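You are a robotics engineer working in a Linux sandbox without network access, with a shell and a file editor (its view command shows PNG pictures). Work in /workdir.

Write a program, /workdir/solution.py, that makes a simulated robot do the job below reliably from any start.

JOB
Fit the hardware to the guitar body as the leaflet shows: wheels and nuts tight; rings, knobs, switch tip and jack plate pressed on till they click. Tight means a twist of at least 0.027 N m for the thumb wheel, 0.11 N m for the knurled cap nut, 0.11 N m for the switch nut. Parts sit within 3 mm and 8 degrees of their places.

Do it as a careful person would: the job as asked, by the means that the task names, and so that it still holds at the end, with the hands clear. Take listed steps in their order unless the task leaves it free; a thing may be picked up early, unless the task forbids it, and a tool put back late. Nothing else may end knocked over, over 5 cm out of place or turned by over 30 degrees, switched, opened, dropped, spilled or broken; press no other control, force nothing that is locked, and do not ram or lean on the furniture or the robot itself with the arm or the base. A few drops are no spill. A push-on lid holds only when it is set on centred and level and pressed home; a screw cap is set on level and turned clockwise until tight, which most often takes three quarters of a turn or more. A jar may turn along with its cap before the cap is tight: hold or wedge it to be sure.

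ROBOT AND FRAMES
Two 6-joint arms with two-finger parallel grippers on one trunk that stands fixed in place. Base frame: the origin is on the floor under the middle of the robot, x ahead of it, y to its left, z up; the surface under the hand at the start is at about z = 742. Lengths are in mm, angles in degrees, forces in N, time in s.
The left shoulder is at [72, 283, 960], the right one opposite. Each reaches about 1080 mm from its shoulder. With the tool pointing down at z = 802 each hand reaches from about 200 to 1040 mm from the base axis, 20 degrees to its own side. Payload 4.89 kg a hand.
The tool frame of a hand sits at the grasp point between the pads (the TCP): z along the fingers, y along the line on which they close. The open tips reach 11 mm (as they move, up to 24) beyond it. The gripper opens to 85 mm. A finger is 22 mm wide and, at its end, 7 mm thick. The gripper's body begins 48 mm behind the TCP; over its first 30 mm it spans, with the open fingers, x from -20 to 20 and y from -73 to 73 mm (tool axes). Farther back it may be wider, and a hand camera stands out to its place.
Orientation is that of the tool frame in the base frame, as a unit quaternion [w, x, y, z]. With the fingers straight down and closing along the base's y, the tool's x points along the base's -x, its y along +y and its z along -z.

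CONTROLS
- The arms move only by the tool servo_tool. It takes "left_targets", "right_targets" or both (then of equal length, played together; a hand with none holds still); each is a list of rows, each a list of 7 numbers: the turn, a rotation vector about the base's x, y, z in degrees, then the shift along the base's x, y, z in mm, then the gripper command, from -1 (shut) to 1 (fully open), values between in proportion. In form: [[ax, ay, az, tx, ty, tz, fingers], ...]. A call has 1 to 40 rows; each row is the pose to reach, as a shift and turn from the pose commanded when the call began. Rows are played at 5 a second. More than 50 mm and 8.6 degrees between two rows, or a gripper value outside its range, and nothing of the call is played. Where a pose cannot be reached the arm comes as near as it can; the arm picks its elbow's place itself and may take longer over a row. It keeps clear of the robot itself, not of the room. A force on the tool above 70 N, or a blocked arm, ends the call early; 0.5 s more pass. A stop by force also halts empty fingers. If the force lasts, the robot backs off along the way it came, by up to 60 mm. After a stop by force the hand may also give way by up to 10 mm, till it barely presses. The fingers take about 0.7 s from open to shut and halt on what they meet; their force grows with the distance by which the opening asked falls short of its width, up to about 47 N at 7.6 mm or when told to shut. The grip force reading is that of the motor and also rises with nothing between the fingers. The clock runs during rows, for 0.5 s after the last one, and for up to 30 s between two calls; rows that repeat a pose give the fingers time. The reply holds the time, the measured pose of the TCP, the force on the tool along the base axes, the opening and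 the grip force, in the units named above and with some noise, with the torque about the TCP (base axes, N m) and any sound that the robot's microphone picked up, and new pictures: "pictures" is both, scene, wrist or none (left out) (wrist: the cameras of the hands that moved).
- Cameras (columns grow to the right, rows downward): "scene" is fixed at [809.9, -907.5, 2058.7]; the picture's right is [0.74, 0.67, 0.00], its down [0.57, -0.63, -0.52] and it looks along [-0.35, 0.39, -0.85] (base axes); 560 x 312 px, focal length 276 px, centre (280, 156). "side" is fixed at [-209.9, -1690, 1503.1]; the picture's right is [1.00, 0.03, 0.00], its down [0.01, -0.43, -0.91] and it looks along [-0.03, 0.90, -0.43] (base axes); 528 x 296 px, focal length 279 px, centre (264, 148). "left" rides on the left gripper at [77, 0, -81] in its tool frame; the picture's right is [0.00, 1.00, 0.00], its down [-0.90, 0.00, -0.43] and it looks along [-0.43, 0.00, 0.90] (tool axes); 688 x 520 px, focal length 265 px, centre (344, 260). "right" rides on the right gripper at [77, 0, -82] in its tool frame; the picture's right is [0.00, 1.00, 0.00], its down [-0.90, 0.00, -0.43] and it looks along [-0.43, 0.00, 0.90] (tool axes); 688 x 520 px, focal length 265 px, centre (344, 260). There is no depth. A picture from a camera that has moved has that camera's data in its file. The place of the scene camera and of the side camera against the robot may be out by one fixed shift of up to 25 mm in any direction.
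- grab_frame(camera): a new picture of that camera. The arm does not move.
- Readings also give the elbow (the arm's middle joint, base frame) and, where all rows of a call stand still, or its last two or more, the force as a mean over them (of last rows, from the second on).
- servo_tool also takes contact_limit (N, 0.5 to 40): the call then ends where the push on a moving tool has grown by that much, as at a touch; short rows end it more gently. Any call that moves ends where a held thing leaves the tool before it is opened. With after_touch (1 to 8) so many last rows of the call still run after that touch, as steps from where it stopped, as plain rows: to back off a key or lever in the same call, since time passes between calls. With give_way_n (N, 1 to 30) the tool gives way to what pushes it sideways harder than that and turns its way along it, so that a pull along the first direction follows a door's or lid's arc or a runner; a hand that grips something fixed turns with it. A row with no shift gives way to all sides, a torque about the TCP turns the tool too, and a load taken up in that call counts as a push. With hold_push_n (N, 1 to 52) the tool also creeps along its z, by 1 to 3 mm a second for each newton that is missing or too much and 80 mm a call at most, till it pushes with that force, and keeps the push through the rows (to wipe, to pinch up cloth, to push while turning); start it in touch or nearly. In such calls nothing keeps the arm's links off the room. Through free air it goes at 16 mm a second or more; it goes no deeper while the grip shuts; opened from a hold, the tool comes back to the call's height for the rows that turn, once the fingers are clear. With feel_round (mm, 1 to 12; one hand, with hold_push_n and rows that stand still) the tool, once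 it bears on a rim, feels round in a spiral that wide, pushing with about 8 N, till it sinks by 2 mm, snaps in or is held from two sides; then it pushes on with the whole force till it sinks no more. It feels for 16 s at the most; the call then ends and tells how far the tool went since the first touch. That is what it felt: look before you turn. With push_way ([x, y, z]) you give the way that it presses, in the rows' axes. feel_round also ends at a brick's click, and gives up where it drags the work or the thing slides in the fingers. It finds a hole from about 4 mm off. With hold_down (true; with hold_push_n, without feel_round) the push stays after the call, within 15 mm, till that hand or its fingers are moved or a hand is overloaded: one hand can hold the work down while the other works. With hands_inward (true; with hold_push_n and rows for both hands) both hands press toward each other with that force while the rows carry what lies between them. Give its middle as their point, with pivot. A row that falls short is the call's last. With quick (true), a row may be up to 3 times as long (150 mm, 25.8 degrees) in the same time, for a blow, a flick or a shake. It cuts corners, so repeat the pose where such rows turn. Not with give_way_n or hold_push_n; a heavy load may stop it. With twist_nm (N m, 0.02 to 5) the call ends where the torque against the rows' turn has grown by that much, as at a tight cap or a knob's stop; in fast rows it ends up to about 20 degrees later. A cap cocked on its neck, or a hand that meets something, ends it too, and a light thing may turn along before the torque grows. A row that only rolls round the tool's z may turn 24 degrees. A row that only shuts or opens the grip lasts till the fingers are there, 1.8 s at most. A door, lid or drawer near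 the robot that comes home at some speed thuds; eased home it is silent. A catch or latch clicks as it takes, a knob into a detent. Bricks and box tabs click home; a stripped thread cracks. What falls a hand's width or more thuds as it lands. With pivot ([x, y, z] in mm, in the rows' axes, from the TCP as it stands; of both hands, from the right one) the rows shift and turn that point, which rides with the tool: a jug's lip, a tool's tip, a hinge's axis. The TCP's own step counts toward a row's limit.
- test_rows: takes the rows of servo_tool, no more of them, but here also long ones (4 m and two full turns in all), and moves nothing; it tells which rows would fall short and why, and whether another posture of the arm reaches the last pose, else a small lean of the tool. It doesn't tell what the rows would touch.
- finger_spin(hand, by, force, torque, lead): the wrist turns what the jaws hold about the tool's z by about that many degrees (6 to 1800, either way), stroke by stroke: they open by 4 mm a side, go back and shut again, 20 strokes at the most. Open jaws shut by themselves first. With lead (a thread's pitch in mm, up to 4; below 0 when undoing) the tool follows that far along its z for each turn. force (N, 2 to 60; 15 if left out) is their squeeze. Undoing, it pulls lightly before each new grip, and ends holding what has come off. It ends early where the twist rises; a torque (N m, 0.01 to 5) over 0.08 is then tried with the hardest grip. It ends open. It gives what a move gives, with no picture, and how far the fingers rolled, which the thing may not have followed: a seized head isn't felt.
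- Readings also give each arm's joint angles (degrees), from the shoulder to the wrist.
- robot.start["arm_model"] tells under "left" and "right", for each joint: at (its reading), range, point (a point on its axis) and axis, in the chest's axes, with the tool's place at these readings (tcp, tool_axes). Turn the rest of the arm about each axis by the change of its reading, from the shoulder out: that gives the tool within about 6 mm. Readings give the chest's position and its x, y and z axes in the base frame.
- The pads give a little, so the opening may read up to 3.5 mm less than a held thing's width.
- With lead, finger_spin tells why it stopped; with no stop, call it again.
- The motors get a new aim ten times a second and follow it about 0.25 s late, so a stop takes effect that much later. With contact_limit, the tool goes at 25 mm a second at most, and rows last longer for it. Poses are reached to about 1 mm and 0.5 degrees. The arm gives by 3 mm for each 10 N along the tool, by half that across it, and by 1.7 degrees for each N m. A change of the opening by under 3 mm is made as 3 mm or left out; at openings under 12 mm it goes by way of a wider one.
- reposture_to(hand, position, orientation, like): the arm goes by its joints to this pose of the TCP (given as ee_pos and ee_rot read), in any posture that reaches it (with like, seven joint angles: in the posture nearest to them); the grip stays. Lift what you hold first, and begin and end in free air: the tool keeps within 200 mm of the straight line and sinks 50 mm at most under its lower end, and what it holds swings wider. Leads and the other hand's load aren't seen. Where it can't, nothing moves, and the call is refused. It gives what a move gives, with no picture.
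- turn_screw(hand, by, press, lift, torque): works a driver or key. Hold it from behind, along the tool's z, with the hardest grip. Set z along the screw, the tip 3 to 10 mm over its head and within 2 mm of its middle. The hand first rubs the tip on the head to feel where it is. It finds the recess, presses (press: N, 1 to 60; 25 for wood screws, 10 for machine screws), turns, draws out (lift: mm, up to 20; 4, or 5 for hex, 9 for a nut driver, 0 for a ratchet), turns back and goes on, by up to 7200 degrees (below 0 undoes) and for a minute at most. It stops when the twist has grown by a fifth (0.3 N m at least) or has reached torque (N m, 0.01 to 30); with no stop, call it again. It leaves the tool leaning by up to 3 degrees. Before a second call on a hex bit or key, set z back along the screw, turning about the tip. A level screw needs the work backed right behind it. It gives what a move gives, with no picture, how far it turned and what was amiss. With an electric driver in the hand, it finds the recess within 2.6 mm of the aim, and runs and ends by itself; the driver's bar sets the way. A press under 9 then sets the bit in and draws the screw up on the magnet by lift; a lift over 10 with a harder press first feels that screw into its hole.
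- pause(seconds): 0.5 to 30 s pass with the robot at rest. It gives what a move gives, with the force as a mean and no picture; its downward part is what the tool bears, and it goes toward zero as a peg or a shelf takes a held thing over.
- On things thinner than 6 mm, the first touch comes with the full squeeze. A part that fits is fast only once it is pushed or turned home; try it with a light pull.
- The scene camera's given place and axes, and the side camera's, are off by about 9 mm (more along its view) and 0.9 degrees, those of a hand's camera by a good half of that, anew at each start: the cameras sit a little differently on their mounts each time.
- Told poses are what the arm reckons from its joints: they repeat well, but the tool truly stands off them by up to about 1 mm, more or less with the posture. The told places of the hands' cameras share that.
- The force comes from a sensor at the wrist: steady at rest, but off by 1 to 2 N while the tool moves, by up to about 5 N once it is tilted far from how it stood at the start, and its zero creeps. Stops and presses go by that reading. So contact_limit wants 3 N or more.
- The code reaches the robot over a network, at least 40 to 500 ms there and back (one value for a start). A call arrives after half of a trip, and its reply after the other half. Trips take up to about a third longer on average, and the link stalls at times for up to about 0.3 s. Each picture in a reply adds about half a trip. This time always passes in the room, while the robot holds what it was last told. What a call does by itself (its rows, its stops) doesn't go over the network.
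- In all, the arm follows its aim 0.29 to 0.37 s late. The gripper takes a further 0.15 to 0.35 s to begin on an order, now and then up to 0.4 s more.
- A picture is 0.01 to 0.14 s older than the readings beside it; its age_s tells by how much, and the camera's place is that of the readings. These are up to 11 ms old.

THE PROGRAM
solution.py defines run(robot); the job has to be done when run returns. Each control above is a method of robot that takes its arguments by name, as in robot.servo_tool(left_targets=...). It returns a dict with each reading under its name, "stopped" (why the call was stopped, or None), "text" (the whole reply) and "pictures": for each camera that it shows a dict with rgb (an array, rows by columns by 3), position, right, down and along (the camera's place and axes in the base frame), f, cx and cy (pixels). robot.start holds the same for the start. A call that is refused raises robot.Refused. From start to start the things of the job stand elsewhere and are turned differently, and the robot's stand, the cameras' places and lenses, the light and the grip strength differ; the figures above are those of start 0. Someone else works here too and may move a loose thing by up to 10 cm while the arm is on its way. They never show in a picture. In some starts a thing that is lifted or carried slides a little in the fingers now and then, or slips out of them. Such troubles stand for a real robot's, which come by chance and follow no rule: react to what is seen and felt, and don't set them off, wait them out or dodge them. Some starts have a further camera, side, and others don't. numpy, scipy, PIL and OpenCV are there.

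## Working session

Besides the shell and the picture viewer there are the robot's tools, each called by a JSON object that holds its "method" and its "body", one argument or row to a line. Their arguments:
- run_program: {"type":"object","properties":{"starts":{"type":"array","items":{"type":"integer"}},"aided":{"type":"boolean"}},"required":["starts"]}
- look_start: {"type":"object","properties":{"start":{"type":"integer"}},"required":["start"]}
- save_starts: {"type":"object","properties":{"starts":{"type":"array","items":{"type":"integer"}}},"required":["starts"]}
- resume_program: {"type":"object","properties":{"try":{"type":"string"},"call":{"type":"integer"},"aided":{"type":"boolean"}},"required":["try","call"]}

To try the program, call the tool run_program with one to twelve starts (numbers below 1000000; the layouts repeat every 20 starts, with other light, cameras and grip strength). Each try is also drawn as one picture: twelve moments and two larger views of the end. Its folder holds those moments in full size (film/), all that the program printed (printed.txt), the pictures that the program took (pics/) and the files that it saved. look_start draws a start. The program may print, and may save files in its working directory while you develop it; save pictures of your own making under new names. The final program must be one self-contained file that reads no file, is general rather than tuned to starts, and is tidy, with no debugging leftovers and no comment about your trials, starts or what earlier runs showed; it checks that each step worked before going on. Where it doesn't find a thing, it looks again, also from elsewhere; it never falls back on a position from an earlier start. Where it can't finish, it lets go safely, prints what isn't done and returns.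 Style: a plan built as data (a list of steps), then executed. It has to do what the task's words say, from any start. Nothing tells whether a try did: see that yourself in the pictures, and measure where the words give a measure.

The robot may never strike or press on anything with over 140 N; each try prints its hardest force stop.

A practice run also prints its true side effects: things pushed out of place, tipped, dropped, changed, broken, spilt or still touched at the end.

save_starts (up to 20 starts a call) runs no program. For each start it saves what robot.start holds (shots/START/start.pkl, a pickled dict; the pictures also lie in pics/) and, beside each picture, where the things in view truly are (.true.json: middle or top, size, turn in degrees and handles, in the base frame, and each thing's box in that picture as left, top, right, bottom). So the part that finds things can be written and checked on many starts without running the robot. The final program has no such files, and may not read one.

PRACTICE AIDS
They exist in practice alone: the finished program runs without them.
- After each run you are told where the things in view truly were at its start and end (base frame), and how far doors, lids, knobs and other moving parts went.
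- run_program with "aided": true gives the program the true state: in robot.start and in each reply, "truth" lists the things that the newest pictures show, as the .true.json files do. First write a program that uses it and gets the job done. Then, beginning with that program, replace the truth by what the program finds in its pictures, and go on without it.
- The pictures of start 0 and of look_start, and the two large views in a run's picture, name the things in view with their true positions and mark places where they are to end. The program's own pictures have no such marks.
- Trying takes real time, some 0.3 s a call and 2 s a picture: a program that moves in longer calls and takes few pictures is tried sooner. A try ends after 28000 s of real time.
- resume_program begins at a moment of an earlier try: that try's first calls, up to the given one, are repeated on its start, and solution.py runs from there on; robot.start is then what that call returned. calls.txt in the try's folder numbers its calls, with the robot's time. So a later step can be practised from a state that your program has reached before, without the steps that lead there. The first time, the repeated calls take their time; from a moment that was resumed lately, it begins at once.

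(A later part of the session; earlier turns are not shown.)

```bash
cd /workdir; cat src/65_locate.py src/70_grasp.py
```

```text
# ---------------------------------------------------------------- looking for the body and the parts

BODY_STANCES = [(90, -135), (70, -45), (90, 0, 28), (90, 0, -28), (90, 45), (70, 135)]

# Where on the board the hand goes to look a zone over, and its roll there.
SIDE_ZONE = [(-110, 270, 0), (-110, 410, 0), (60, 340, 0), (210, 410, 0), (210, 310, -60)]
MIDDLE_ZONE = [(-150, 0, 0), (-130, 150, -45), (0, 200, -90), (110, 180, -120), (90, 30, -150)]
ZONES = [np.multiply(zone, (1, side, side)) for zone in (SIDE_ZONE, MIDDLE_ZONE) for side in (1, -1)]

SURE, LIKELY, FAINT = 0.42, 0.34, 0.25


def find_body(bench):
    """Finds the guitar body, and on it corrects the places of the hands' cameras."""
    arms = {arm.side: arm for arm in bench.arms}
    views = [View(picture, arms.get(name)) for name, picture in bench.robot.start['pictures'].items() if name != 'side']
    for _ in range(3):
        bench.set_body(spot_body(views, (400, 0, 797), 1000, 7, range(0, 360, 5), [USUAL_SCALE])[1], USUAL_SCALE)
        views = []
        for arm in bench.arms:
            overview = bench.views(arm, apply(bench.body, (30, 0, 0)), [(190, 0)])
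            if overview and not views:
                overview[0].remount(arm.mount, 30)
                bench.set_body(spot_body_again(bench, overview, np.arange(0.86, 1.1, 0.03)), USUAL_SCALE)
            if overview:
                views += overview + bench.views(arm, apply(bench.body, (-30, 40, 0)), BODY_STANCES)
        if views:
            body, scale, mounts, support = calibrate(views, bench.body)
            if support > 0.35:
                bench.set_body(body, scale)
                for side, mount in mounts.items():
                    arms[side].mount = mount
                    bench.workers.append(arms[side])
                return
        views = views[:1] + [View(bench.robot.grab_frame(camera='scene')['pictures']['scene'])]
    raise Trouble('the guitar body was not found')


def spot_body_again(bench, views, scales):
    return spot_body(views, bench.body[:3, 3], 260, 3, heading(bench.body) + np.arange(-12, 13, 1.5), scales)[1]


def follow_body(bench, views):
    """Corrects the body's pose, since it slides easily, and with it those of the parts on it."""
    def refit(guess, relief):
        values, supports = align(BodyModel(bench.scale), views, lambda values, _: nudged(guess, values[:3], values[3:]),
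                                 (3, 3, 0.3, 0.05, 0.05, 2), (6, 5, 4, 3, 2, 1.5, 1, 0.8), relief=relief)
        note('body', values, np.concatenate(supports).mean())  # dev
        return np.concatenate(supports).mean(), nudged(guess, values[:3], values[3:])

    fits = [refit(bench.body, bench.relief())]
    if fits[0][0] < 0.5:
        fits.append(refit(spot_body_again(bench, views, [bench.scale]), None))
    support, body = max(fits, key=lambda fit: fit[0])
    if support < 0.3:
        raise Trouble('the guitar body is not where it was')
    bench.body = body
    for part in bench.parts:
        if part.fitted:
            part.put(bench.place(part.step, part.step.seat))


def close_views(bench, arm, point, roll):
    return bench.views(arm, point, [(60, roll - np.copysign(90, roll)), (60, roll)])


def confirm(bench, part, views, good=LIKELY):
    """Corrects the part's pose by close views of it, or forgets the pose if they show that it isn't there."""
    relief, shape = bench.relief(part), part.shape
    frame = shape.polish(views, relief, part.pose)
    score = shape.score(views, relief, frame) - 0.02 * max(length((frame - part.pose)[:3, 3]) - 3, 0)
    note('inspect', part, score, part.pose, frame, views)  # dev
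    part.pose = None
    if score > good:
        part.put(frame)
    return score > good


def hunt(bench, part, nearby=True):
    """Looks for a part, first round where it was last seen and then all over the bench."""
    x, y, _ = apply(inverse(bench.board), part.last_seen)
    zones = sorted(ZONES, key=lambda zone: length(zone[:, :2].mean(0) - (x, y)))
    for good in (SURE, LIKELY):
        for zone in [np.array([(x, y, roll) for roll in (-110, 0, 110)])] * nearby + zones:
            comb(bench, zone, good)
            if part.pose is not None:
                return
    raise Trouble(f'the {part.name} was not found')


def comb(bench, zone, good):
    """Looks a zone over for all missing parts, and examines what may be one."""
    views, stations = [], apply(bench.board, zone * (1, 1, 0))
    for station, roll in zip(stations, zone[:, 2]):
        views += bench.views(bench.nearest_worker(station), station, [(140, roll)])
    leads = find_leads(bench, views, stations)
    del views
    for _, part, point in leads:
        known = [other.last_seen for other in bench.parts if other.pose is not None]
        if part.pose is None and length(np.array(known) - point).min() > 12:
            examine(bench, point, good)


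def find_leads(bench, views, stations):
    """Where round the stations the views hint at a missing part, the strongest hint first."""
    relief = bench.relief()
    spots = apply(bench.board, grid(*(np.arange(*TABLE.bounds[:, k], 4) for k in (0, 1)), 0).reshape(-1, 3))
    spots = spots[(length(spots[:, None] - stations).min(1) < 150) & (relief.height(spots) < relief.above_parts)]
    spots[:, 2] = relief.ground(spots) + 8
    activity, seen = 0, 0.3
    for view in views:
        view.overlook(bench.landmarks())
        pixels = view.project(spots)
        shown = sample(view.free, pixels) & ~relief.hides(spots, view.eye)
        activity += shown * sample(cv2.GaussianBlur(length(view.ridges) ** 2 * view.open, (0, 0), 10), pixels)
        seen += shown
    spots = spots[activity / seen >= np.percentile(activity / seen, 60)]
    leads = [(score, part, apply(frame, part.shape.middle)) for part in bench.parts if part.pose is None
             for score, frame in part.shape.search(views, relief, spots)[:4] if score > FAINT]
    note('leads', [(round(s, 2), p.name, apply(inverse(bench.board), q).round()) for s, p, q in leads])  # dev
    return sorted(leads, key=lambda lead: -lead[0])


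def examine(bench, point, good):
    """Looks closely at the point, and notes which missing part lies there, if one does."""
    views = bench.views(bench.nearest_worker(point), point, [(65, -110), (65, 0), (65, 110)])
    relief, finds = bench.relief(), []
    for view in views:
        view.overlook(bench.landmarks())
    for part in bench.parts:
        if part.pose is None:
            spots = point + RANDOM.normal(0, 6, (150, 3))
            for _, frame in part.shape.search(views, relief, spots)[:3]:
                frame = part.shape.polish(views, relief, frame)
                marks, frame = part.shape.right_way_up(views, relief, frame)
                unrest = part.shape.unrest(relief, frame[None, :3, :3], apply(frame, [part.shape.middle]))[0]
                finds.append((part.shape.score(views, relief, frame) + 0.3 * marks - unrest, part, frame))
    score, part, frame = max(finds, key=lambda find: find[0])
    note('examine', part, score, frame, frame, views)  # dev
    note('  others', [(round(s, 2), p.name, round(lean(f))) for s, p, f in finds])  # dev
    if score > good:
        part.put(frame)


# ---------------------------------------------------------------- choosing a grasp

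# hold: the part's pose in the hand; direct: whether the part can be fitted without being set down first
Grasp = namedtuple('Grasp', 'cost arm tool hold width opening direct')

# How close the fingers come to other things, how much wider than the part they open, and what that costs.
ELBOW_ROOM = [(4, 14, 0), (1, 9, 4), (1, 5, 12)]


def closing_ways(shape, up):
    """The directions, in the part's frame, along which the fingers might close on it."""
    first = 0 if shape.kind.turns else np.degrees(np.arctan2(up[1], up[0])) + 90
    ways = [turn(Z * (first + step))[:3, 0] for step in range(0, 180, 90 if shape.kind.turns == 2 else 15)] + [Z]
    return [side * way for way in ways for side in (1, -1) if abs(way @ up) < 0.6 and np.ptp(shape.hull @ way) < OPEN - 8]


def grips(part):
    """Ways to set the fingertips about the part, the plainest first: each a cost, and their pose in its frame."""
    shape, up = part.shape, part.pose[2, :3]
    found = []
    for closing in closing_ways(shape, up):
        down = unit(closing * (closing @ up) - up)
        approaches = [(20 + abs(pitch) / 10, apply(turn(closing * pitch), down)) for pitch in range(-45, 46, 15)]
        if abs(closing[2]) < 0.5 and angle(up, Z) < 50:
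            approaches.append((0, -Z))
        for cost, approach in approaches:
            sideways = np.cross(closing, approach)
            half_length, half_depth = (np.ptp(shape.hull @ way) / 2 for way in (sideways, approach))
            depths = (min(half_depth, 6), 5 - half_depth) if cost else (shape.middle[2] - shape.tips,)
            for offset, depth in itertools.product((0, 6, -6, 14, -14, 24, -24), depths):
                if abs(offset) < max(0.7 * half_length, 7):
                    tips = shape.middle + offset * sideways + depth * approach
                    found.append((cost + abs(offset) / 2, pose(np.c_[sideways, closing, approach], tips)))
    return sorted(found, key=lambda grip: grip[0])


def bite(shape, hold, width):
    """How far the lesser of the two pads overlaps the part."""
    points = apply(hold, shape.skin)
    inside = np.minimum(11 - np.abs(points[:, 0]), tip_depth(width) - points[:, 2])
    return min(inside[side * points[:, 1] > width / 2 - 0.8].max(initial=-9) for side in (1, -1))


def choose_grasp(bench, part, arms, direct_only=False):
    """The best way for one of these arms to take the part, or None."""
    relief, shape, best = bench.relief(part), part.shape, None
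    sways = [0] if bench.is_racked(part) else [0, 12, -12]
    for (cost, tips), arm, sway in itertools.product(grips(part), arms, sways):
        cost += abs(sway) + 3 * (arm is not bench.nearest_worker(part.last_seen))
        width = np.ptp(shape.hull @ tips[:3, 1])
        tool = part.pose @ tips @ turn(X * sway) @ shift(z=-tip_depth(width))
        cost += abs(arm.posture(tool)[1]) / 60
        if best and cost >= best.cost or arm.slack(nudged(tool, 25 * Z)) < 0 or arm.slack(tool) < 0:
            continue
        for margin, play, price in ELBOW_ROOM:
            opening = min(width + play, OPEN)
            back = max(0.4 - hand_room(relief, arm, tool, (width, opening), margin), 0) / -tool[2, 2]
            hold = shift(z=back + tip_depth(width)) @ inverse(tips)
            overlap = bite(shape, hold, width) / min(0.7 * shape.thickness, 4)
            total = cost + price + 100 * max(1 - overlap, 0) + back / 2
            if overlap < 0.55 or best and total >= best.cost:
                continue
            if hand_room(relief, arm, tool @ shift(z=-back - 20), (opening,), margin) < 0:
                continue
            direct = placing(bench, relief, arm, part, hold) is not None
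            total += 0 if direct else np.inf if direct_only else 30 + righting(arm, shape, hold, width)[0]
            if total < (best.cost if best else np.inf):
                best = Grasp(total, arm, tool @ shift(z=-back), hold, width, opening, direct)
    return best


def hand_room(relief, arm, tool, widths, margin):
    return min(relief.room(arm.body_points(tool, width), margin) for width in widths)


def placing(bench, relief, arm, part, hold):
    """How the part, held so, is best turned about its z on its place; None if the hand can't bring it there."""
    step, shape = part.step, part.shape
    if angle(hold[:3, 2], -Z) > 14 or shape.kind.turns and np.abs(hold[1, :shape.kind.turns // 2]).max() < 0.99:
        return None
    options, may_fall = [], np.clip(step.meets - step.seat - 4, 0, 7) * (step.finish != 'screw')
    for yaw in np.arange(0, 360, 360 / (shape.kind.turns or 12)):
        tool = bench.place(step, step.seat) @ turn(Z * yaw) @ inverse(hold)
        rooms = [hand_room(relief, arm, tool, (shape.across, shape.across + 7), margin) for margin in (1, 4)]
        if min(arm.slack(tool), arm.slack(nudged(tool, 40 * Z))) > 0 and rooms[0] > -may_fall:
            wanted = SCREWING_ROLL if step.finish == 'screw' else 0
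            options.append((abs(arm.posture(tool)[1] - wanted) + 20 * (rooms[0] - rooms[1]), yaw))
    return turn(Z * min(options)[1]) if options else None


def righting(arm, shape, hold, width):
    """How to lean the hand so that the part, let go on a level top, ends as nearly upright as can be; with its cost."""
    part_up = hold[:3, 2]
    apart = angle(part_up, -Z)
    axis = unit(np.cross(-Z, part_up)) if apart < 170 else -Y
    options = [(np.inf, FINGERS_DOWN)]
    for slant in np.minimum(np.arange(0, 56, 5), apart):
        tool = FINGERS_DOWN @ turn(-axis * slant)
        hand_low = min(apply(tool, hand_points(round(opening)))[:, 2].min() for opening in (width, width + 5))
        fall = max(apply(tool @ hold, shape.hull)[:, 2].min() - hand_low, 0)
        up = (tool @ hold)[2, :3] / np.ptp(shape.hull, axis=0)
        quarters = np.searchsorted((37, 135), angle(up, Z))
        if fall < 5:
            options.append((60 * quarters + 0.4 * abs(apart - slant - 90 * quarters) + 3 * fall, tool))
    return min(options, key=lambda option: option[0])


def free_spot(bench, arm):
    """A pose of the hand in which it can set its part down on the board, for a hand that can fit it."""
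    part, relief = arm.part, bench.relief()
    shape, top = part.shape, bench.board[2, 3]
    leaning = righting(arm, shape, arm.hold, arm.width)[1]
    spots = apply(bench.board, grid(np.arange(-120, 121, 20), np.arange(-380, 381, 20), 0).reshape(-1, 3))
    place = bench.place(part.step, part.step.seat + 25) @ FINGERS_DOWN
    fitters = [worker for worker in bench.workers if worker.slack(place) > 0]
    for spot, yaw in itertools.product(sorted(spots, key=lambda spot: length(spot - arm.aim[:3, 3])), range(0, 360, 30)):
        tool = turn(Z * yaw) @ leaning
        points = apply(tool @ arm.hold, shape.points)
        offset = spot - (*points.mean(0)[:2], points[:, 2].min())
        tool, points = nudged(tool, offset), points + offset
        if relief.height(points, 20).max() > top + 1 or relief.ground(spot + 1.5 * (points - spot)).min() < top - 1:
            continue
        again = pose(FINGERS_DOWN[:3, :3], spot + 25 * Z)
        if any(fitter.slack(again) > 20 and hand_room(relief, fitter, again, (50,), 8) > 0 for fitter in fitters):
            raised = nudged(tool, 15 * Z)
            if arm.slack(tool) > 20 and hand_room(relief, arm, raised, (arm.width + 10,), 8) > 8:
                return tool
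    raise Trouble(f'there is no free spot for the {part.name}')
```

```bash
cd /workdir; cat src/80_fit.py src/90_plan.py dev/hook.py; cat dev/l.sh dev/m.sh dev/build.sh dev/ed.py
```

```text
# ---------------------------------------------------------------- handling the parts

SCREWING_ROLL = -75
ATTEMPTS = 8


def take(bench, part, grasp):
    """Closes the hand on the part."""
    arm = grasp.arm
    arm.fingers = grasp.opening
    bench.travel(arm, grasp.tool @ shift(z=-30), 8)
    arm.follow([grasp.tool], 2.5, rest=2, contact_limit=5)
    if length((arm.tool - grasp.tool)[:3, 3]) > 2.5:
        raise Trouble(f'the hand met something on its way down to the {part.name}')
    short = (inverse(arm.tool) @ grasp.tool)[:3, 3]
    arm.set_fingers(SHUT)
    note('took', part.name, arm.width, grasp.width, grasp.cost, grasp.direct, short)  # dev
    part.pose = None
    if abs(arm.width - grasp.width) > 2.5:
        raise Trouble(f'the hand did not get hold of the {part.name}')
    arm.part, arm.hold = part, nudged(grasp.hold, short * (1, 0, 1))


def carry(bench, arm, goal):
    """Lifts the held part clear, unless something hangs on it, and brings the hand to the goal."""
    part, start = arm.part, arm.aim
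    if arm.move_by(15 * Z, stride=3, rest=2, contact_limit=9) or arm.force[2] < -5:
        arm.follow([start], 2)
        let_go(arm)
        raise Trouble(f'the {part.name} did not come up by itself')
    bench.travel(arm, goal, 8)


def ease(arm):
    if arm.force[2] > 3:
        arm.move_by(0.3 * arm.force[2] * Z, rest=1)


def let_go(arm):
    """Opens the fingers a little, notes where their part then is, and draws the hand back."""
    ease(arm)
    if arm.part:
        arm.part.put(arm.tool @ arm.hold)
    arm.part = None
    if arm.fingers == SHUT:
        arm.set_fingers(arm.width + 7)
    arm.follow([arm.aim @ shift(z=-25)], 8)


def set_down(bench, arm):
    """Sets the held part down on a free spot, more upright than it lay."""
    part, tool = arm.part, free_spot(bench, arm)
    carry(bench, arm, pose(arm.aim[:3, :3], tool[:3, 3] + 25 * Z))
    bench.travel(arm, nudged(tool, 15 * Z), 8)
    arm.follow([nudged(tool, -Z)], 1.5, contact_limit=3)
    arm.move_by(1.5 * Z)
    let_go(arm)
    if lean(part.pose) > 3:
        part.pose = None


def fetch(bench, part):
    """Takes the part in the hand that suits it best, after a close look; gives the grasp."""
    grasp = choose_grasp(bench, part, bench.workers)
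    if grasp:
        if not confirm(bench, part, close_views(bench, grasp.arm, part.last_seen, grasp.arm.posture(grasp.tool)[1])):
            raise Trouble(f'the {part.name} is not where it was')
        grasp = choose_grasp(bench, part, [grasp.arm])
    if not grasp:
        raise Trouble(f'no hand can get at the {part.name}')
    take(bench, part, grasp)
    return grasp


def check_hold(arm, view):
    """Corrects the part's pose in the hand if it has slid between the pads."""
    shape = arm.part.shape

    def slid(values):
        return shape.moved(arm.hold, (values[0], 0, values[1]), values[2] * Y)

    values, supports = align(shape, [view], lambda values, _: arm.tool @ slid(values), (1.5, 1.5, 4),
                             (4, 3, 3, 2, 2, 1.5, 1, 1))
    before, after = (view.project(apply(arm.tool @ hold, shape.hull)) for hold in (arm.hold, slid(values)))
    note('hold', arm.part, supports[0].mean(), arm.tool @ arm.hold, arm.tool @ slid(values), [view], values, length(after - before).mean().round(1))  # dev
    if length(after - before).mean() > 2:
        arm.hold = slid(values)


def foot_height(bench, frame):
    """How high a part's foot is above the body's top, at scale 1."""
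    return (inverse(bench.body) @ frame)[2, 3] / bench.scale


def insert(bench, arm):
    """Brings the held part over its place, lets it down onto it, and lets go."""
    part, step = arm.part, arm.part.step
    turned = placing(bench, bench.relief(), arm, part, arm.hold)

    def tool(height):
        return bench.place(step, height) @ turned @ inverse(arm.hold)

    def foot():
        return foot_height(bench, arm.tool @ arm.hold)

    if turned is None:
        raise Trouble(f'the {part.name} sits badly in the hand')
    carry(bench, arm, tool(step.meets + 9))
    view = arm.look()
    follow_body(bench, [view])
    check_hold(arm, view)
    room = hand_room(bench.relief(), arm, tool(step.seat), (arm.width, arm.width + 7), 0)
    lowest = step.seat + max(0.8 - room, -1)
    arm.follow([tool(step.meets + 3)], 3, rest=2, contact_limit=5)
    note('over', (inverse(tool(step.meets + 3)) @ arm.tool)[:3, 3])  # dev
    arm.follow([tool(lowest)], 1.5, contact_limit=4)
    note('down', foot(), step.meets, step.rests, lowest)  # dev
    if foot() > max(step.rests, lowest) + 2:
        arm.push_down(7)
        note('pushed', foot())  # dev
    if foot() > step.meets - 1.5 > step.rests:
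        arm.push_down(8, feel_round=3)
        note('felt', foot(), (inverse(tool(0)) @ arm.tool)[:2, 3], arm.stopped)  # dev
    if foot() > max(step.rests, lowest) + 3.5 and (step.finish != 'press' or foot() > step.meets - 1.5):
        raise Trouble(f'the {part.name} did not go onto its place')
    for force in (12, 18, 24):
        if step.finish == 'press' and room > 0.5 and 'snap' not in arm.heard:
            arm.push_down(force)
            note('press', force, foot(), arm.heard)  # dev
    let_go(arm)


def square_hold(part):
    """The part's pose in a hand that has it upright and by its middle."""
    return shift(z=tip_depth(part.shape.across)) @ inverse(pose(np.c_[Y, X, -Z], part.shape.tips * Z))


def reach_over(bench, arm, part, opening):
    """Brings the empty hand over the part on its place; gives the hand's pose with the TCP on the body's top there."""
    step, hold = part.step, square_hold(part)
    turned = placing(bench, bench.relief(part), arm, part, hold)
    if turned is None:
        raise Trouble(f'the {arm.side} hand does not reach the place of the {part.name}')
    bench.travel(arm, bench.place(step, foot_height(bench, part.pose) + 25) @ turned @ inverse(hold), 4)
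    follow_body(bench, [arm.look()])
    arm.set_fingers(opening)
    return bench.place(step, 0) @ turned @ pose(hold[:3, :3].T)


def lay(bench, arm, part):
    """A part that only lies on its place needs nothing more."""


def press(bench, arm, part):
    """Presses on the part's top with the fingertips, ever harder, until it has clicked."""
    if 'snap' in arm.heard:
        return
    opening = max(part.shape.across - 9, SHUT)
    top = part.shape.hull[:, 2].max() + tip_depth(opening)
    tool = nudged(reach_over(bench, arm, part, opening), Z * (part.step.seat * bench.scale + top))
    arm.follow([nudged(tool, -5 * Z)], 1.5, contact_limit=4)
    for force in (12, 22, 32, 42, 52):
        if 'snap' not in arm.heard:
            arm.push_down(force)
            note('press top', force, (inverse(tool) @ arm.tool)[:3, 3], arm.heard)  # dev
    arm.move_by(40 * Z, stride=8)


def screw(bench, arm, part):
    """Runs the part down its thread until the twist shows, twice over, that it is tight."""
    step, shape = part.step, part.shape
    height, was_tight = min(foot_height(bench, part.pose), step.rests + 0.5), False
    tool = nudged(reach_over(bench, arm, part, shape.across + 8), Z * (shape.tips + tip_depth(shape.across)))
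    for _ in range(10):
        arm.follow([nudged(tool, Z * height * bench.scale)], 2.5, rest=1, contact_limit=6)
        rolled, tight = arm.spin(150 if was_tight else 600, 1.6 * step.twist, step.pitch)
        note('spin', rolled, tight, height, (inverse(tool) @ arm.tool)[:3, 3], arm.stopped, arm.heard)  # dev
        if tight and was_tight and rolled < 60:
            return let_go(arm)
        if 'nothing' in (arm.stopped or ''):
            break
        height, was_tight = max(height - step.pitch * rolled / 360, step.seat + 0.7), tight
    part.pose = None
    raise Trouble(f'the {part.name} did not come tight')


FINISHES = {'lay': lay, 'press': press, 'screw': screw}


def is_on_place(bench, part):
    """Whether the part is so far on its place that it only needs finishing."""
    step = part.step
    beside, above, askew = bench.misfit(part)
    highest = {'lay': 3, 'press': step.meets - step.seat - 1.5, 'screw': step.meets - step.seat + 3}[step.finish]
    return beside < 3 and above < highest and askew < (6 if step.finish == 'lay' else 15)


def check_seat(bench, arm, part):
    """Looks whether the part sits on its place."""
    views = close_views(bench, arm, part.last_seen, arm.posture(arm.aim)[1])
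    follow_body(bench, views)
    part.put(bench.place(part.step, part.step.seat + 1))
    part.fitted = False
    if confirm(bench, part, views, FAINT):
        note('misfit', part.name, *bench.misfit(part))  # dev
        part.fitted = np.all(np.less(bench.misfit(part), (3, 3, 7)))
    if not part.fitted:
        raise Trouble(f'the {part.name} does not sit on its place')


def attempt(bench, part):
    """One go at a step: it ends with the part fitted, or set down where it is easier to take."""
    for arm in bench.arms:
        arm.heard = ''
    if part.pose is None:
        hunt(bench, part)
    if is_on_place(bench, part):
        arm = bench.nearest_worker(part.last_seen)
    else:
        grasp = fetch(bench, part)
        arm = grasp.arm
        if not grasp.direct:
            return set_down(bench, arm)
        insert(bench, arm)
    FINISHES[part.step.finish](bench, arm, part)
    check_seat(bench, arm, part)


def recover(bench):
    """Frees the hands after a trouble, and sets down what they still hold."""
    for arm in bench.workers:
        ease(arm)
        if arm.part:
            set_down(bench, arm)
        elif hand_room(bench.relief(), arm, arm.aim, (OPEN,), 8) < 20:
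            let_go(arm)


def fit(bench, part):
    """Does one step of the plan, in as many goes as it takes."""
    for _ in range(ATTEMPTS):
        try:
            recover(bench)
            note('STEP', part.name)  # dev
            attempt(bench, part)
        except (Trouble, bench.robot.Refused) as trouble:
            print(f'Trying again: {trouble}.')
            note('TROUBLE', trouble)  # dev
        if part.fitted:
            return
    raise Trouble(f'the {part.name} could not be fitted')


# ---------------------------------------------------------------- the plan

# home:  where on the board the part is kept; place: where on the body it goes
# meets, rests, seat: the height of its foot as it meets its place, as far as it sinks by itself, and at home
# twist, pitch: how many N m make it tight, and how far one turn takes it
Step = namedtuple('Step', 'kind home place meets rests seat finish twist pitch', defaults=[0, 0])

PLAN = [
    Step(TAILPIECE, (-117.4, 310), (0, 137), 18, 3.5, 3.5, 'lay'),
    Step(WHEEL, (-125, -250), POSTS[1], 16.6, 5, 2.2, 'screw', 0.027, 0.8),
    Step(WHEEL, (-125, -315), POSTS[0], 16.6, 5, 2.2, 'screw', 0.027, 0.8),
    Step(BRIDGE, (-65.4, 310), (0, 95), 16.6, 7.2, 7.2, 'lay'),
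    Step(CAP_NUT, (-60, -250), STUDS[1], 18, 17.5, 10.1, 'screw', 0.11, 1.5),
    Step(CAP_NUT, (-60, -315), STUDS[0], 18, 17.5, 10.1, 'screw', 0.11, 1.5),
    Step(SILVER_PICKUP, (6, 250), (0, 48), 0, -16, -16, 'lay'),
    Step(BLACK_PICKUP, (75, 250), (0, -12), 0, -16, -16, 'lay'),
    Step(WHITE_PICKUP, (135, 250), (0, -66), 0, -16, -16, 'lay'),
    Step(WIDE_RING, (6.5, 372.6), (0, 48), 10, 2, 0, 'press'),
    Step(NARROW_RING, (75.3, 372.6), (0, -12), 10, 2, 0, 'press'),
    Step(NARROW_RING, (135.3, 372.6), (0, -66), 10, 2, 0, 'press'),
    Step(JACK_PLATE, (70, -380), (-86, 157), 0, -9, -14.5, 'press'),
    Step(WASHER, (-125, -380), SWITCH, 22.2, 0, 0, 'lay'),
    Step(SWITCH_NUT, (-60, -380), SWITCH, 22.2, 8.2, 1.6, 'screw', 0.11, 1),
    Step(SWITCH_TIP, (5, -380), SWITCH, 22.2, 20, 14.5, 'press'),
    Step(CREAM_KNOB, (70, -250), OUTER_POTS[0], 14.1, 5, 3, 'press'),
    Step(CREAM_KNOB, (70, -315), OUTER_POTS[1], 14.1, 5, 3, 'press'),
    Step(BLACK_KNOB, (5, -250), INNER_POTS[0], 14.1, 5, 3, 'press'),
    Step(BLACK_KNOB, (5, -315), INNER_POTS[1], 14.1, 5, 3, 'press'),
]


def take_stock(bench):
    """Lists the parts, and looks for those that tend to lie about."""
    shapes = {kind.name: Shape(kind, bench.scale) for kind, *_ in PLAN}
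    bench.parts = [Part(step, shapes[step.kind.name], bench.home(step)) for step in PLAN]
    for part in bench.parts:
        if part.step.kind is JACK_PLATE:
            confirm(bench, part, close_views(bench, bench.nearest_worker(part.last_seen), part.last_seen, 45))
        if part.pose is None:
            hunt(bench, part, nearby=False)


def run(robot):
    bench = Bench(robot)
    try:
        find_body(bench)
        take_stock(bench)
        for part in bench.parts:
            fit(bench, part)
    except (Trouble, robot.Refused) as trouble:
        print('Stopped:', trouble)
    for arm in bench.arms:
        bench.park(arm)
    undone = [step.kind.name for step, part in itertools.zip_longest(PLAN, bench.parts) if not (part and part.fitted)]
    print('Not fitted: ' + ', '.join(undone) if undone else 'All parts are fitted.')


import ctypes; ctypes.CDLL('libc.so.6').mallopt(-3, 1 << 19)
import pickle as _pickle, time as _time
np.set_printoptions(precision=2, suppress=True, linewidth=200)
_LOG = open('log.txt', 'w'); _S = dict(views=0, calls=0, t=0.0, tag='', truth=[])
def note(kind, *a):
    if kind == 'read':
        arm, r = a; _S['t'] = r['time_s']
        extra = [l for l in r['text'].split('\n') if not l.startswith(('left_', 'right_', 'chest', 'time_s', 'left joints', 'right joints', 'truth', 'stops so far'))]
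        print(f"  . {r['time_s']:.1f} {arm.side[0]}", arm.tool[:3, 3], turn_between(FINGERS_DOWN, arm.tool).round(1), 'F', arm.force, 'M', arm.moment, 'w', arm.width, r[arm.side + '_grip_force'], ' '.join(extra)[:300], file=_LOG, flush=True)
    elif kind == 'view':
        v, p = a; v.name = f"v{_S['views']:03d}"; _S['views'] += 1
        d = {k: x for k, x in p.items() if k != 'rgb'}; d['png'] = cv2.imencode('.png', v.rgb, [cv2.IMWRITE_PNG_COMPRESSION, 1])[1]
        _pickle.dump(dict(picture=d, tag=_S['tag'], state='bench' in _S and (_S['bench'].body, _S['bench'].board, _S['bench'].scale, [(p.pose, p.last_seen, p.fitted) for p in _S['bench'].parts], {a.side: a.mount for a in _S['bench'].workers}), truth=_S['truth'], arm=v.arm and dict(side=v.arm.side, tool=v.arm.tool, width=v.arm.width, mount=v.arm.mount)), open(v.name + '.pkl', 'wb'))
        print('  .', v.name, 'call', _S['calls'], file=_LOG, flush=True)
    elif kind in ('inspect', 'examine', 'hold'):
        part, score, before, after, views, *more = a
        c = apply(after, part.shape.middle); ts = sorted(_S['truth'], key=lambda t: length(np.array(t.get('centre', (0, 0, 0))) - c))[:1]
        print(f"{_S['t']:.0f}s cpu{_time.process_time():.0f}", kind, part.name, [v.name for v in views], f'{score:.2f} d', (after - before)[:3, 3], f'lean {lean(after):.1f}', *more, *[(t['name'], t['centre'] - c.round(1), t['tilt']) for t in ts], file=_LOG, flush=True)
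        _pickle.dump((kind, PLAN.index(part.step), _S['bench'].scale, score, before, after, [v.name for v in views], _S['bench'].body, _S['bench'].board), open('fits.pkl', 'ab'))
    else:
        print(f"{_S['t']:.0f}s cpu{_time.process_time():.0f}", kind, *[round(float(x), 3) if isinstance(x, (float, np.floating)) else x for x in a], file=_LOG, flush=True)
class _Robot:
    def __init__(s, r): s._r = r
    def __getattr__(s, k):
        f = getattr(s._r, k)
        if k in ('start', 'Refused'): return f
        def g(**kw):
            _S['calls'] += 1
            o = f(**kw)
            if k == 'grab_frame': _S['truth'] = o.get('truth') or []
            return o
        return g
_init = Bench.__init__
def _init2(s, r): _init(s, r); _S['bench'] = s
Bench.__init__ = _init2
_run = run
def run(robot):
    _pickle.dump({k: v for k, v in robot.start.items() if k != 'pictures'}, open('start.pkl', 'wb'))
    import sys, io; out, sys.stdout = sys.stdout, io.StringIO()
    try: _run(_Robot(robot))
    finally: said, sys.stdout = sys.stdout.getvalue().splitlines(), out; print(len(said) - 1, 'troubles;', *[l[:90] for l in said if not l.startswith('Trying')])
    import resource; note('end', 'rss', resource.getrusage(0).ru_maxrss // 1000, 'views', _S['views'], 'calls', _S['calls'])
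# l.sh run [from] [to]: notes only
grep -v '^  \. ' /workdir/runs/$1/log.txt | awk -v a=${2:-0} -v b=${3:-99999} '{t=$1+0} t>=a&&t<=b' | sed -e 's/ cpu[0-9]*//' -e 's/np.float64//g' -e 's/array//g' -e "s/'//g" -e 's/  */ /g' -e 's/the twist at the wrist rose to the torque asked for/TW/' | cut -c1-${4:-170}
# m.sh run from to: all lines
awk -v a=$2 -v b=$3 '{if($1=="."){if($2+0>0)t=$2+0}else t=$1+0} t>=a&&t<=b' /workdir/runs/$1/log.txt | sed -e 's/ cpu[0-9]*//' -e 's/np.float64//g' -e "s/'//g" -e 's/  */ /g' -e 's/the force on the tool changed by as much as was asked.*/TOUCH/' -e 's/\[ /[/g' | cut -c1-${4:-170}
cd /workdir; cat src/*.py $* dev/hook.py > solution.py; python3 -m py_compile solution.py
def sub(f, a, b, n=1):
    f='/workdir/'+(f if '/' in f else [g for g in __import__('glob').glob('src/*.py',root_dir='/workdir') if g.startswith('src/'+f)][0])
    s=open(f).read(); assert a in s, (f,a); open(f,'w').write(s.replace(a,b) if n==0 else s.replace(a,b,n))
def cut(f, a, z, b):
    """replace from the start of a up to (not including) z; z=None: to the end"""
    f='/workdir/'+(f if '/' in f else [g for g in __import__('glob').glob('src/*.py',root_dir='/workdir') if g.startswith('src/'+f)][0])
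    s=open(f).read(); i=s.index(a); j=len(s) if z is None else s.index(z,i+1); open(f,'w').write(s[:i]+b+s[j:])
```

```bash
cd /workdir; for d in runs/015_start*; do echo "== $d"; grep -h TROUBLE $d/log.txt | sed 's/ cpu[0-9]*//' | cut -c1-140; tail -1 $d/log.txt; done
```

```text
== runs/015_start200
1034s TROUBLE the white pickup slipped out of the hand
1318s TROUBLE the hand did not get hold of the jack plate
1371s TROUBLE the hand did not get hold of the jack plate
1423s TROUBLE the hand did not get hold of the jack plate
1472s TROUBLE the hand did not get hold of the jack plate
1525s TROUBLE the hand did not get hold of the jack plate
1579s TROUBLE the hand did not get hold of the jack plate
1633s TROUBLE the hand did not get hold of the jack plate
1685s TROUBLE the hand did not get hold of the jack plate
1690s cpu90 end rss 228 views 174 calls 581
== runs/015_start201
1248s TROUBLE the hand did not get hold of the jack plate
1304s TROUBLE the hand did not get hold of the jack plate
1360s TROUBLE the hand did not get hold of the jack plate
1416s TROUBLE the hand did not get hold of the jack plate
1472s TROUBLE the hand did not get hold of the jack plate
1541s TROUBLE the jack plate slipped out of the hand
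1605s TROUBLE the hand met something on its way down to the jack plate
1665s cpu98 end rss 229 views 158 calls 543
== runs/015_start203
2077s cpu90 end rss 231 views 162 calls 641
== runs/015_start204
1160s TROUBLE the hand did not get hold of the black pickup
1233s TROUBLE the hand did not get hold of the black pickup
1706s TROUBLE the hand did not get hold of the jack plate
1769s TROUBLE the hand did not get hold of the jack plate
1831s TROUBLE the hand did not get hold of the jack plate
1892s TROUBLE the hand did not get hold of the jack plate
1954s TROUBLE the hand did not get hold of the jack plate
2016s TROUBLE the hand did not get hold of the jack plate
2078s TROUBLE the hand did not get hold of the jack plate
2140s TROUBLE the hand did not get hold of the jack plate
2144s cpu104 end rss 230 views 191 calls 662
== runs/015_start205
362s TROUBLE row 1 steps farther than a row can; nothing moved
1399s TROUBLE the hand did not get hold of the switch washer
1924s cpu62 end rss 227 views 152 calls 579
== runs/015_start206
1266s TROUBLE the narrow ring slipped out of the hand
1959s cpu71 end rss 232 views 165 calls 618
== runs/015_start210
2685s cpu120 end rss 229 views 254 calls 844
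== runs/015_start212
2054s cpu70 end rss 227 views 155 calls 611
== runs/015_start213
1106s TROUBLE the hand did not get hold of the white pickup
1230s TROUBLE the hand met something on its way down to the white pickup
1250s TROUBLE the hand met something on its way down to the white pickup
1270s TROUBLE the hand met something on its way down to the white pickup
1291s TROUBLE the hand met something on its way down to the white pickup
1311s TROUBLE the hand met something on its way down to the white pickup
1332s TROUBLE the hand met something on its way down to the white pickup
1338s cpu79 end rss 229 views 113 calls 375
== runs/015_start214
2275s cpu87 end rss 228 views 183 calls 694
== runs/015_start215
1082s TROUBLE the left hand has no way there
1094s TROUBLE the left hand has no way there
1106s TROUBLE the left hand has no way there
1119s TROUBLE the left hand has no way there
1131s TROUBLE the left hand has no way there
1143s TROUBLE the left hand has no way there
1156s TROUBLE the left hand has no way there
1168s TROUBLE the left hand has no way there
1173s cpu59 end rss 231 views 91 calls 281
== runs/015_start219
2111s cpu74 end rss 230 views 182 calls 670
```

```bash
cd /workdir; cat dev/v.py dev/t11.py dev/t10.py dev/tab.py dev/lib.py; ls runs/015_start200 | grep -v '^v'
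```

```text
# v.py run idx... : overlay of the fits that used these views (tiles); with 'f' prefix the full picture
import lib; from lib import *
def fits(run):
    f=open(f'/workdir/runs/{run}/fits.pkl','rb'); out=[]
    while True:
        try: out.append(pickle.load(f))
        except EOFError: return out
if __name__=='__main__':
  ims=[]; full=[]
  for a in sys.argv[1:]:
    if '_' in a: run=a; FS=fits(run); continue
    n=f"v{int(a.strip('fn')):03d}"; v=load(f'/workdir/runs/{run}/{n}.pkl')
    if a[0]=='f': full.append(label(v.rgb[:420],n)); continue
    for kind,i,s,score,before,after,names,*_ in FS:
        if n in names: ims.append(label(tile(v,after,Shape(PLAN[i].kind,s),230,2.2 if Shape(PLAN[i].kind,s).radius<20 else 1.4,a[0]!='n'),f'{n} {kind} {score:.2f}'))
  sheet(full,2) if full else sheet(ims,5)
# re-run logged inspect fits with the present code
from v import *
import lib
N={}
def nt(k,*a): N[k]=a
lib.note=nt
SH={}
class FB(Bench):
    def __init__(s,state):
        s.body,s.board,s.scale,parts,s.mounts=state
        if s.scale not in SH: SH[s.scale]={st.kind.name:Shape(st.kind,s.scale) for st in PLAN}
        s.parts=[Part(st,SH[s.scale][st.kind.name],s.home(st)) for st in PLAN]
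        for p,q in zip(s.parts,parts): p.pose,p.last_seen,p.fitted=q
    def views(s,*a): return s.V
    def nearest_worker(s,p): return None
def bench_at(run,names):
    b=FB(pickle.load(open(f'/workdir/runs/{run}/{names[-1]}.pkl','rb'))['state']); b.V=[load(f'/workdir/runs/{run}/{n}.pkl') for n in names]; return b
if __name__=='__main__':
  for run in sys.argv[2:]:
    out=[]
    for kind,i,s,score,before,after,names,*_ in fits(run):
        if kind!=sys.argv[1]: continue
        b=bench_at(run,names); p=b.parts[i]
        if kind=='inspect': p.put(before); confirm(b,p,b.V)
        else: examine(b,apply(after,p.shape.middle),9)
        out.append(f'{names[0][1:]}{N[kind][0].name[:3]} {score:.2f}>{N[kind][1]:.2f}'.replace('0.','.'))
    print(run,*out,sep=' | ',flush=True)
# grasp planning from truth on all layouts
import lib; from lib import *
import tab
NM={'wide silver pickup':6,'black pickup':7,'white pickup':8}
def bench_for(n):
    st=pickle.load(open(f'/workdir/shots/{n}/start.pkl','rb')); b=Bench(FakeRobot(st)); T=tab.things(n); p,e,loc,z=tab.board(T); s=p[3]
    b.set_body(shift(p[0],p[1],z)@turn(Z*p[2])@shift(.4,-4*s,42*s),s); sh={k.kind.name:Shape(k.kind,s) for k in PLAN}; b.parts=[Part(k,sh[k.kind.name],b.home(k)) for k in PLAN]
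    b.workers=[a for a in b.arms if b.vantage(a,apply(b.body,(30,0,0)),190,0) is not None]
    R=b.relief()
    for t in T:
        if t['name'] in NM:
            q=b.parts[NM[t['name']]]; c=np.array(t['centre'])
            tilt=turn(Y*90) if t['tilt']==90 else np.eye(4); nn=R.footing(c[None],np.array([True]))[1][0]
            if 0<t['tilt']<90 and nn[2]>.999: nn=unit((c-b.board[:3,3])*(1,0,0))
            q.put(shift(*c)@turn(unit(np.cross(Z,nn))*(t['tilt'] if t['tilt']<90 else 0))@turn(Z*t['yaw'])@tilt@shift(*-q.shape.middle))
    return b
if __name__=='__main__':
  for n in range(20):
    b=bench_for(n); out=f'{n} '; t0=time.time()
    for q in b.parts:
        g=choose_grasp(b,q,b.workers)
        if not g: out+=f' [{q.name} NONE]'
        elif g.cost<13: out+=g.arm.side[0]
        else:
            out+=f' [{q.name} {g.arm.side[0]} c{g.cost:.0f} lean{angle(g.tool[:3,2],-Z):.0f} w{g.width:.0f}+{g.opening-g.width:.0f}'
            if not g.direct:
                a=g.arm; a.part,a.hold,a.width,a.aim=q,g.hold,g.width,g.tool; q.pose=None
                try: F=free_spot(b,a); out+=f' ->{apply(inverse(b.board),(F@g.hold)[:3,3]).round()} l{lean(F@g.hold):.0f} t{angle(F[:3,2],-Z):.0f}'; a.fingers=0; a.aim=nudged(a.aim,15*Z); G=pose(a.aim[:3,:3],F[:3,3]+25*Z); b.route(a,G,8); a.aim=G; b.route(a,nudged(F,15*Z),8)
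                except Trouble as e: out+=str(e)
                a.part=None
            out+=']'
        q.put(b.place(q.step,q.step.seat)); q.fitted=True
    print(out,f'{time.time()-t0:.0f}s',flush=True)
import json,glob,numpy as np
from scipy.optimize import least_squares
def things(n):
    T={}
    for f in glob.glob(f'/workdir/shots/{n}/pics/*.true.json'):
        for t in json.load(open(f))['things']: T[(t['name'],tuple(t['centre']))]=t
    return list(T.values())
NOM={'tailpiece':[(-117.4,310)],'guitar bridge':[(-65.4,310)],'wide pickup ring':[(6.5,372.6)],'narrow pickup ring':[(75.3,372.6),(135.3,372.6)],'thumb wheel':[(-125,-250),(-125,-315)],'knurled cap nut':[(-60,-250),(-60,-315)],'black knob':[(5,-250),(5,-315)],'cream knob':[(70,-250),(70,-315)],'switch washer':[(-125,-380)]}
def board(T):
    b=[t for t in T if t['name']=='tailpiece'][0]
    def loc(p,c):
        a=np.radians(p[2]); return np.array([[np.cos(a),np.sin(a)],[-np.sin(a),np.cos(a)]])@(np.array(c[:2])-p[:2])
    def res(p): return np.concatenate([min((loc(p,t['centre'])-np.array(q)*p[3] for q in NOM[t['name']]),key=np.linalg.norm) for t in T if t['name'] in NOM])
    a=np.radians(b['yaw']); o=np.array(b['centre'][:2])-np.array([[np.cos(a),-np.sin(a)],[np.sin(a),np.cos(a)]])@np.array([-113,300])
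    r=least_squares(res,[*o,b['yaw'],.96]); return r.x,np.abs(r.fun).max(),loc,b['foot_top_z'][0]-7*r.x[3]
if __name__=='__main__':
  for n in list(range(22))+[23,24,40,43,1003,1010]:
    T=things(n); p,e,loc,z=board(T)
    s=f"{n} B({p[0]:.0f},{p[1]:.0f},{z:.0f}) y{p[2]:.1f} s{p[3]:.3f} e{e:.1f}"
    for k in ('white pickup','black pickup','wide silver pickup','jack'):
        for t in T:
            if k in t['name']:
                q=loc(p,t['centre'])
                s+=f" |{k[:3]} {q[0]:.0f},{q[1]:.0f} y{t['yaw']-p[2]:.0f} t{t['tilt']} z{t['foot_top_z'][0]-z:.0f}"
    print(s)
import glob,pickle,sys,time
sys.path.insert(0,'/workdir/dev')
def note(*a,**k): pass
for _f in sorted(glob.glob('/workdir/src/*.py')): exec(compile(open(_f).read(),_f,'exec'))
np.set_printoptions(precision=2,suppress=True,linewidth=160)
class FakeRobot:
    def __init__(s,start): s.start=start
def sheet(ims,cols,f='/tmp/a.png'):
    rows=[np.hstack(ims[i:i+cols]) for i in range(0,len(ims),cols)]; W=max(r.shape[1] for r in rows)
    cv2.imwrite(f,np.vstack([np.pad(r,((0,0),(0,W-r.shape[1]),(0,0))) for r in rows])[...,::-1])
class FakeArm:
    def __init__(s,d): s.__dict__.update(d)
def load(f,mounts=None):
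    d=pickle.load(open(f,'rb')); p=d['picture']; p['rgb']=cv2.imdecode(p['png'],1); a=d['arm'] and FakeArm(d['arm'])
    if a and mounts: a.mount=mounts.get(a.side,a.mount)
    v=View(p,a); v.tag,v.truth,v.name,v.file=d['tag'],d['truth'],f.split('/')[-1][:-4],f; return v
def loadrun(run,tags=None,mounts=None):
    fs=sorted(glob.glob(f'/workdir/runs/{run}/v*.pkl'))
    return [load(f,mounts) for f in fs if tags is None or pickle.load(open(f,'rb'))['tag'].startswith(tags)]
def label(im,t):
    im=np.ascontiguousarray(im); cv2.putText(im,str(t),(2,11),0,.38,(0,0,0),3); cv2.putText(im,str(t),(2,11),0,.38,(255,255,0)); return im
def calruns(tags,pat='01[12]_*'):
    for f in sorted(glob.glob(f'/workdir/runs/{pat}/cal.pkl')):
        body,s,m=pickle.load(open(f,'rb')); r=f.split('/')[-2]
        yield r,body,s,[v for v in loadrun(r,tags,m) if v.arm and v.arm.side in m]
def tile(v,F,S,size=200,pad=1.4,draw=True,gamma=1):
    P,T,o=S.edges(apply(inverse(F),v.eye))[:3]; uv=v.project(apply(F,P))
    c=(uv.min(0)+uv.max(0))/2; k=size/(np.ptp(uv,axis=0).max()*pad)
    M=-np.array([[k,0,size/2-k*c[0]],[0,k,size/2-k*c[1]]]); M[:,2]+=size
    im=(255*(cv2.warpAffine(v.rgb,M,(size,size),flags=cv2.INTER_CUBIC)/255.)**gamma).astype(np.uint8)
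    for q in (uv@M[:,:2].T+M[:,2]) if draw else []: cv2.circle(im,(int(q[0]*16),int(q[1]*16)),6,(255,0,0),-1,cv2.LINE_AA,4)
    return im
calls.txt
film
film.png
fits.pkl
log.txt
pics
printed.txt
solution.py
start.pkl
```

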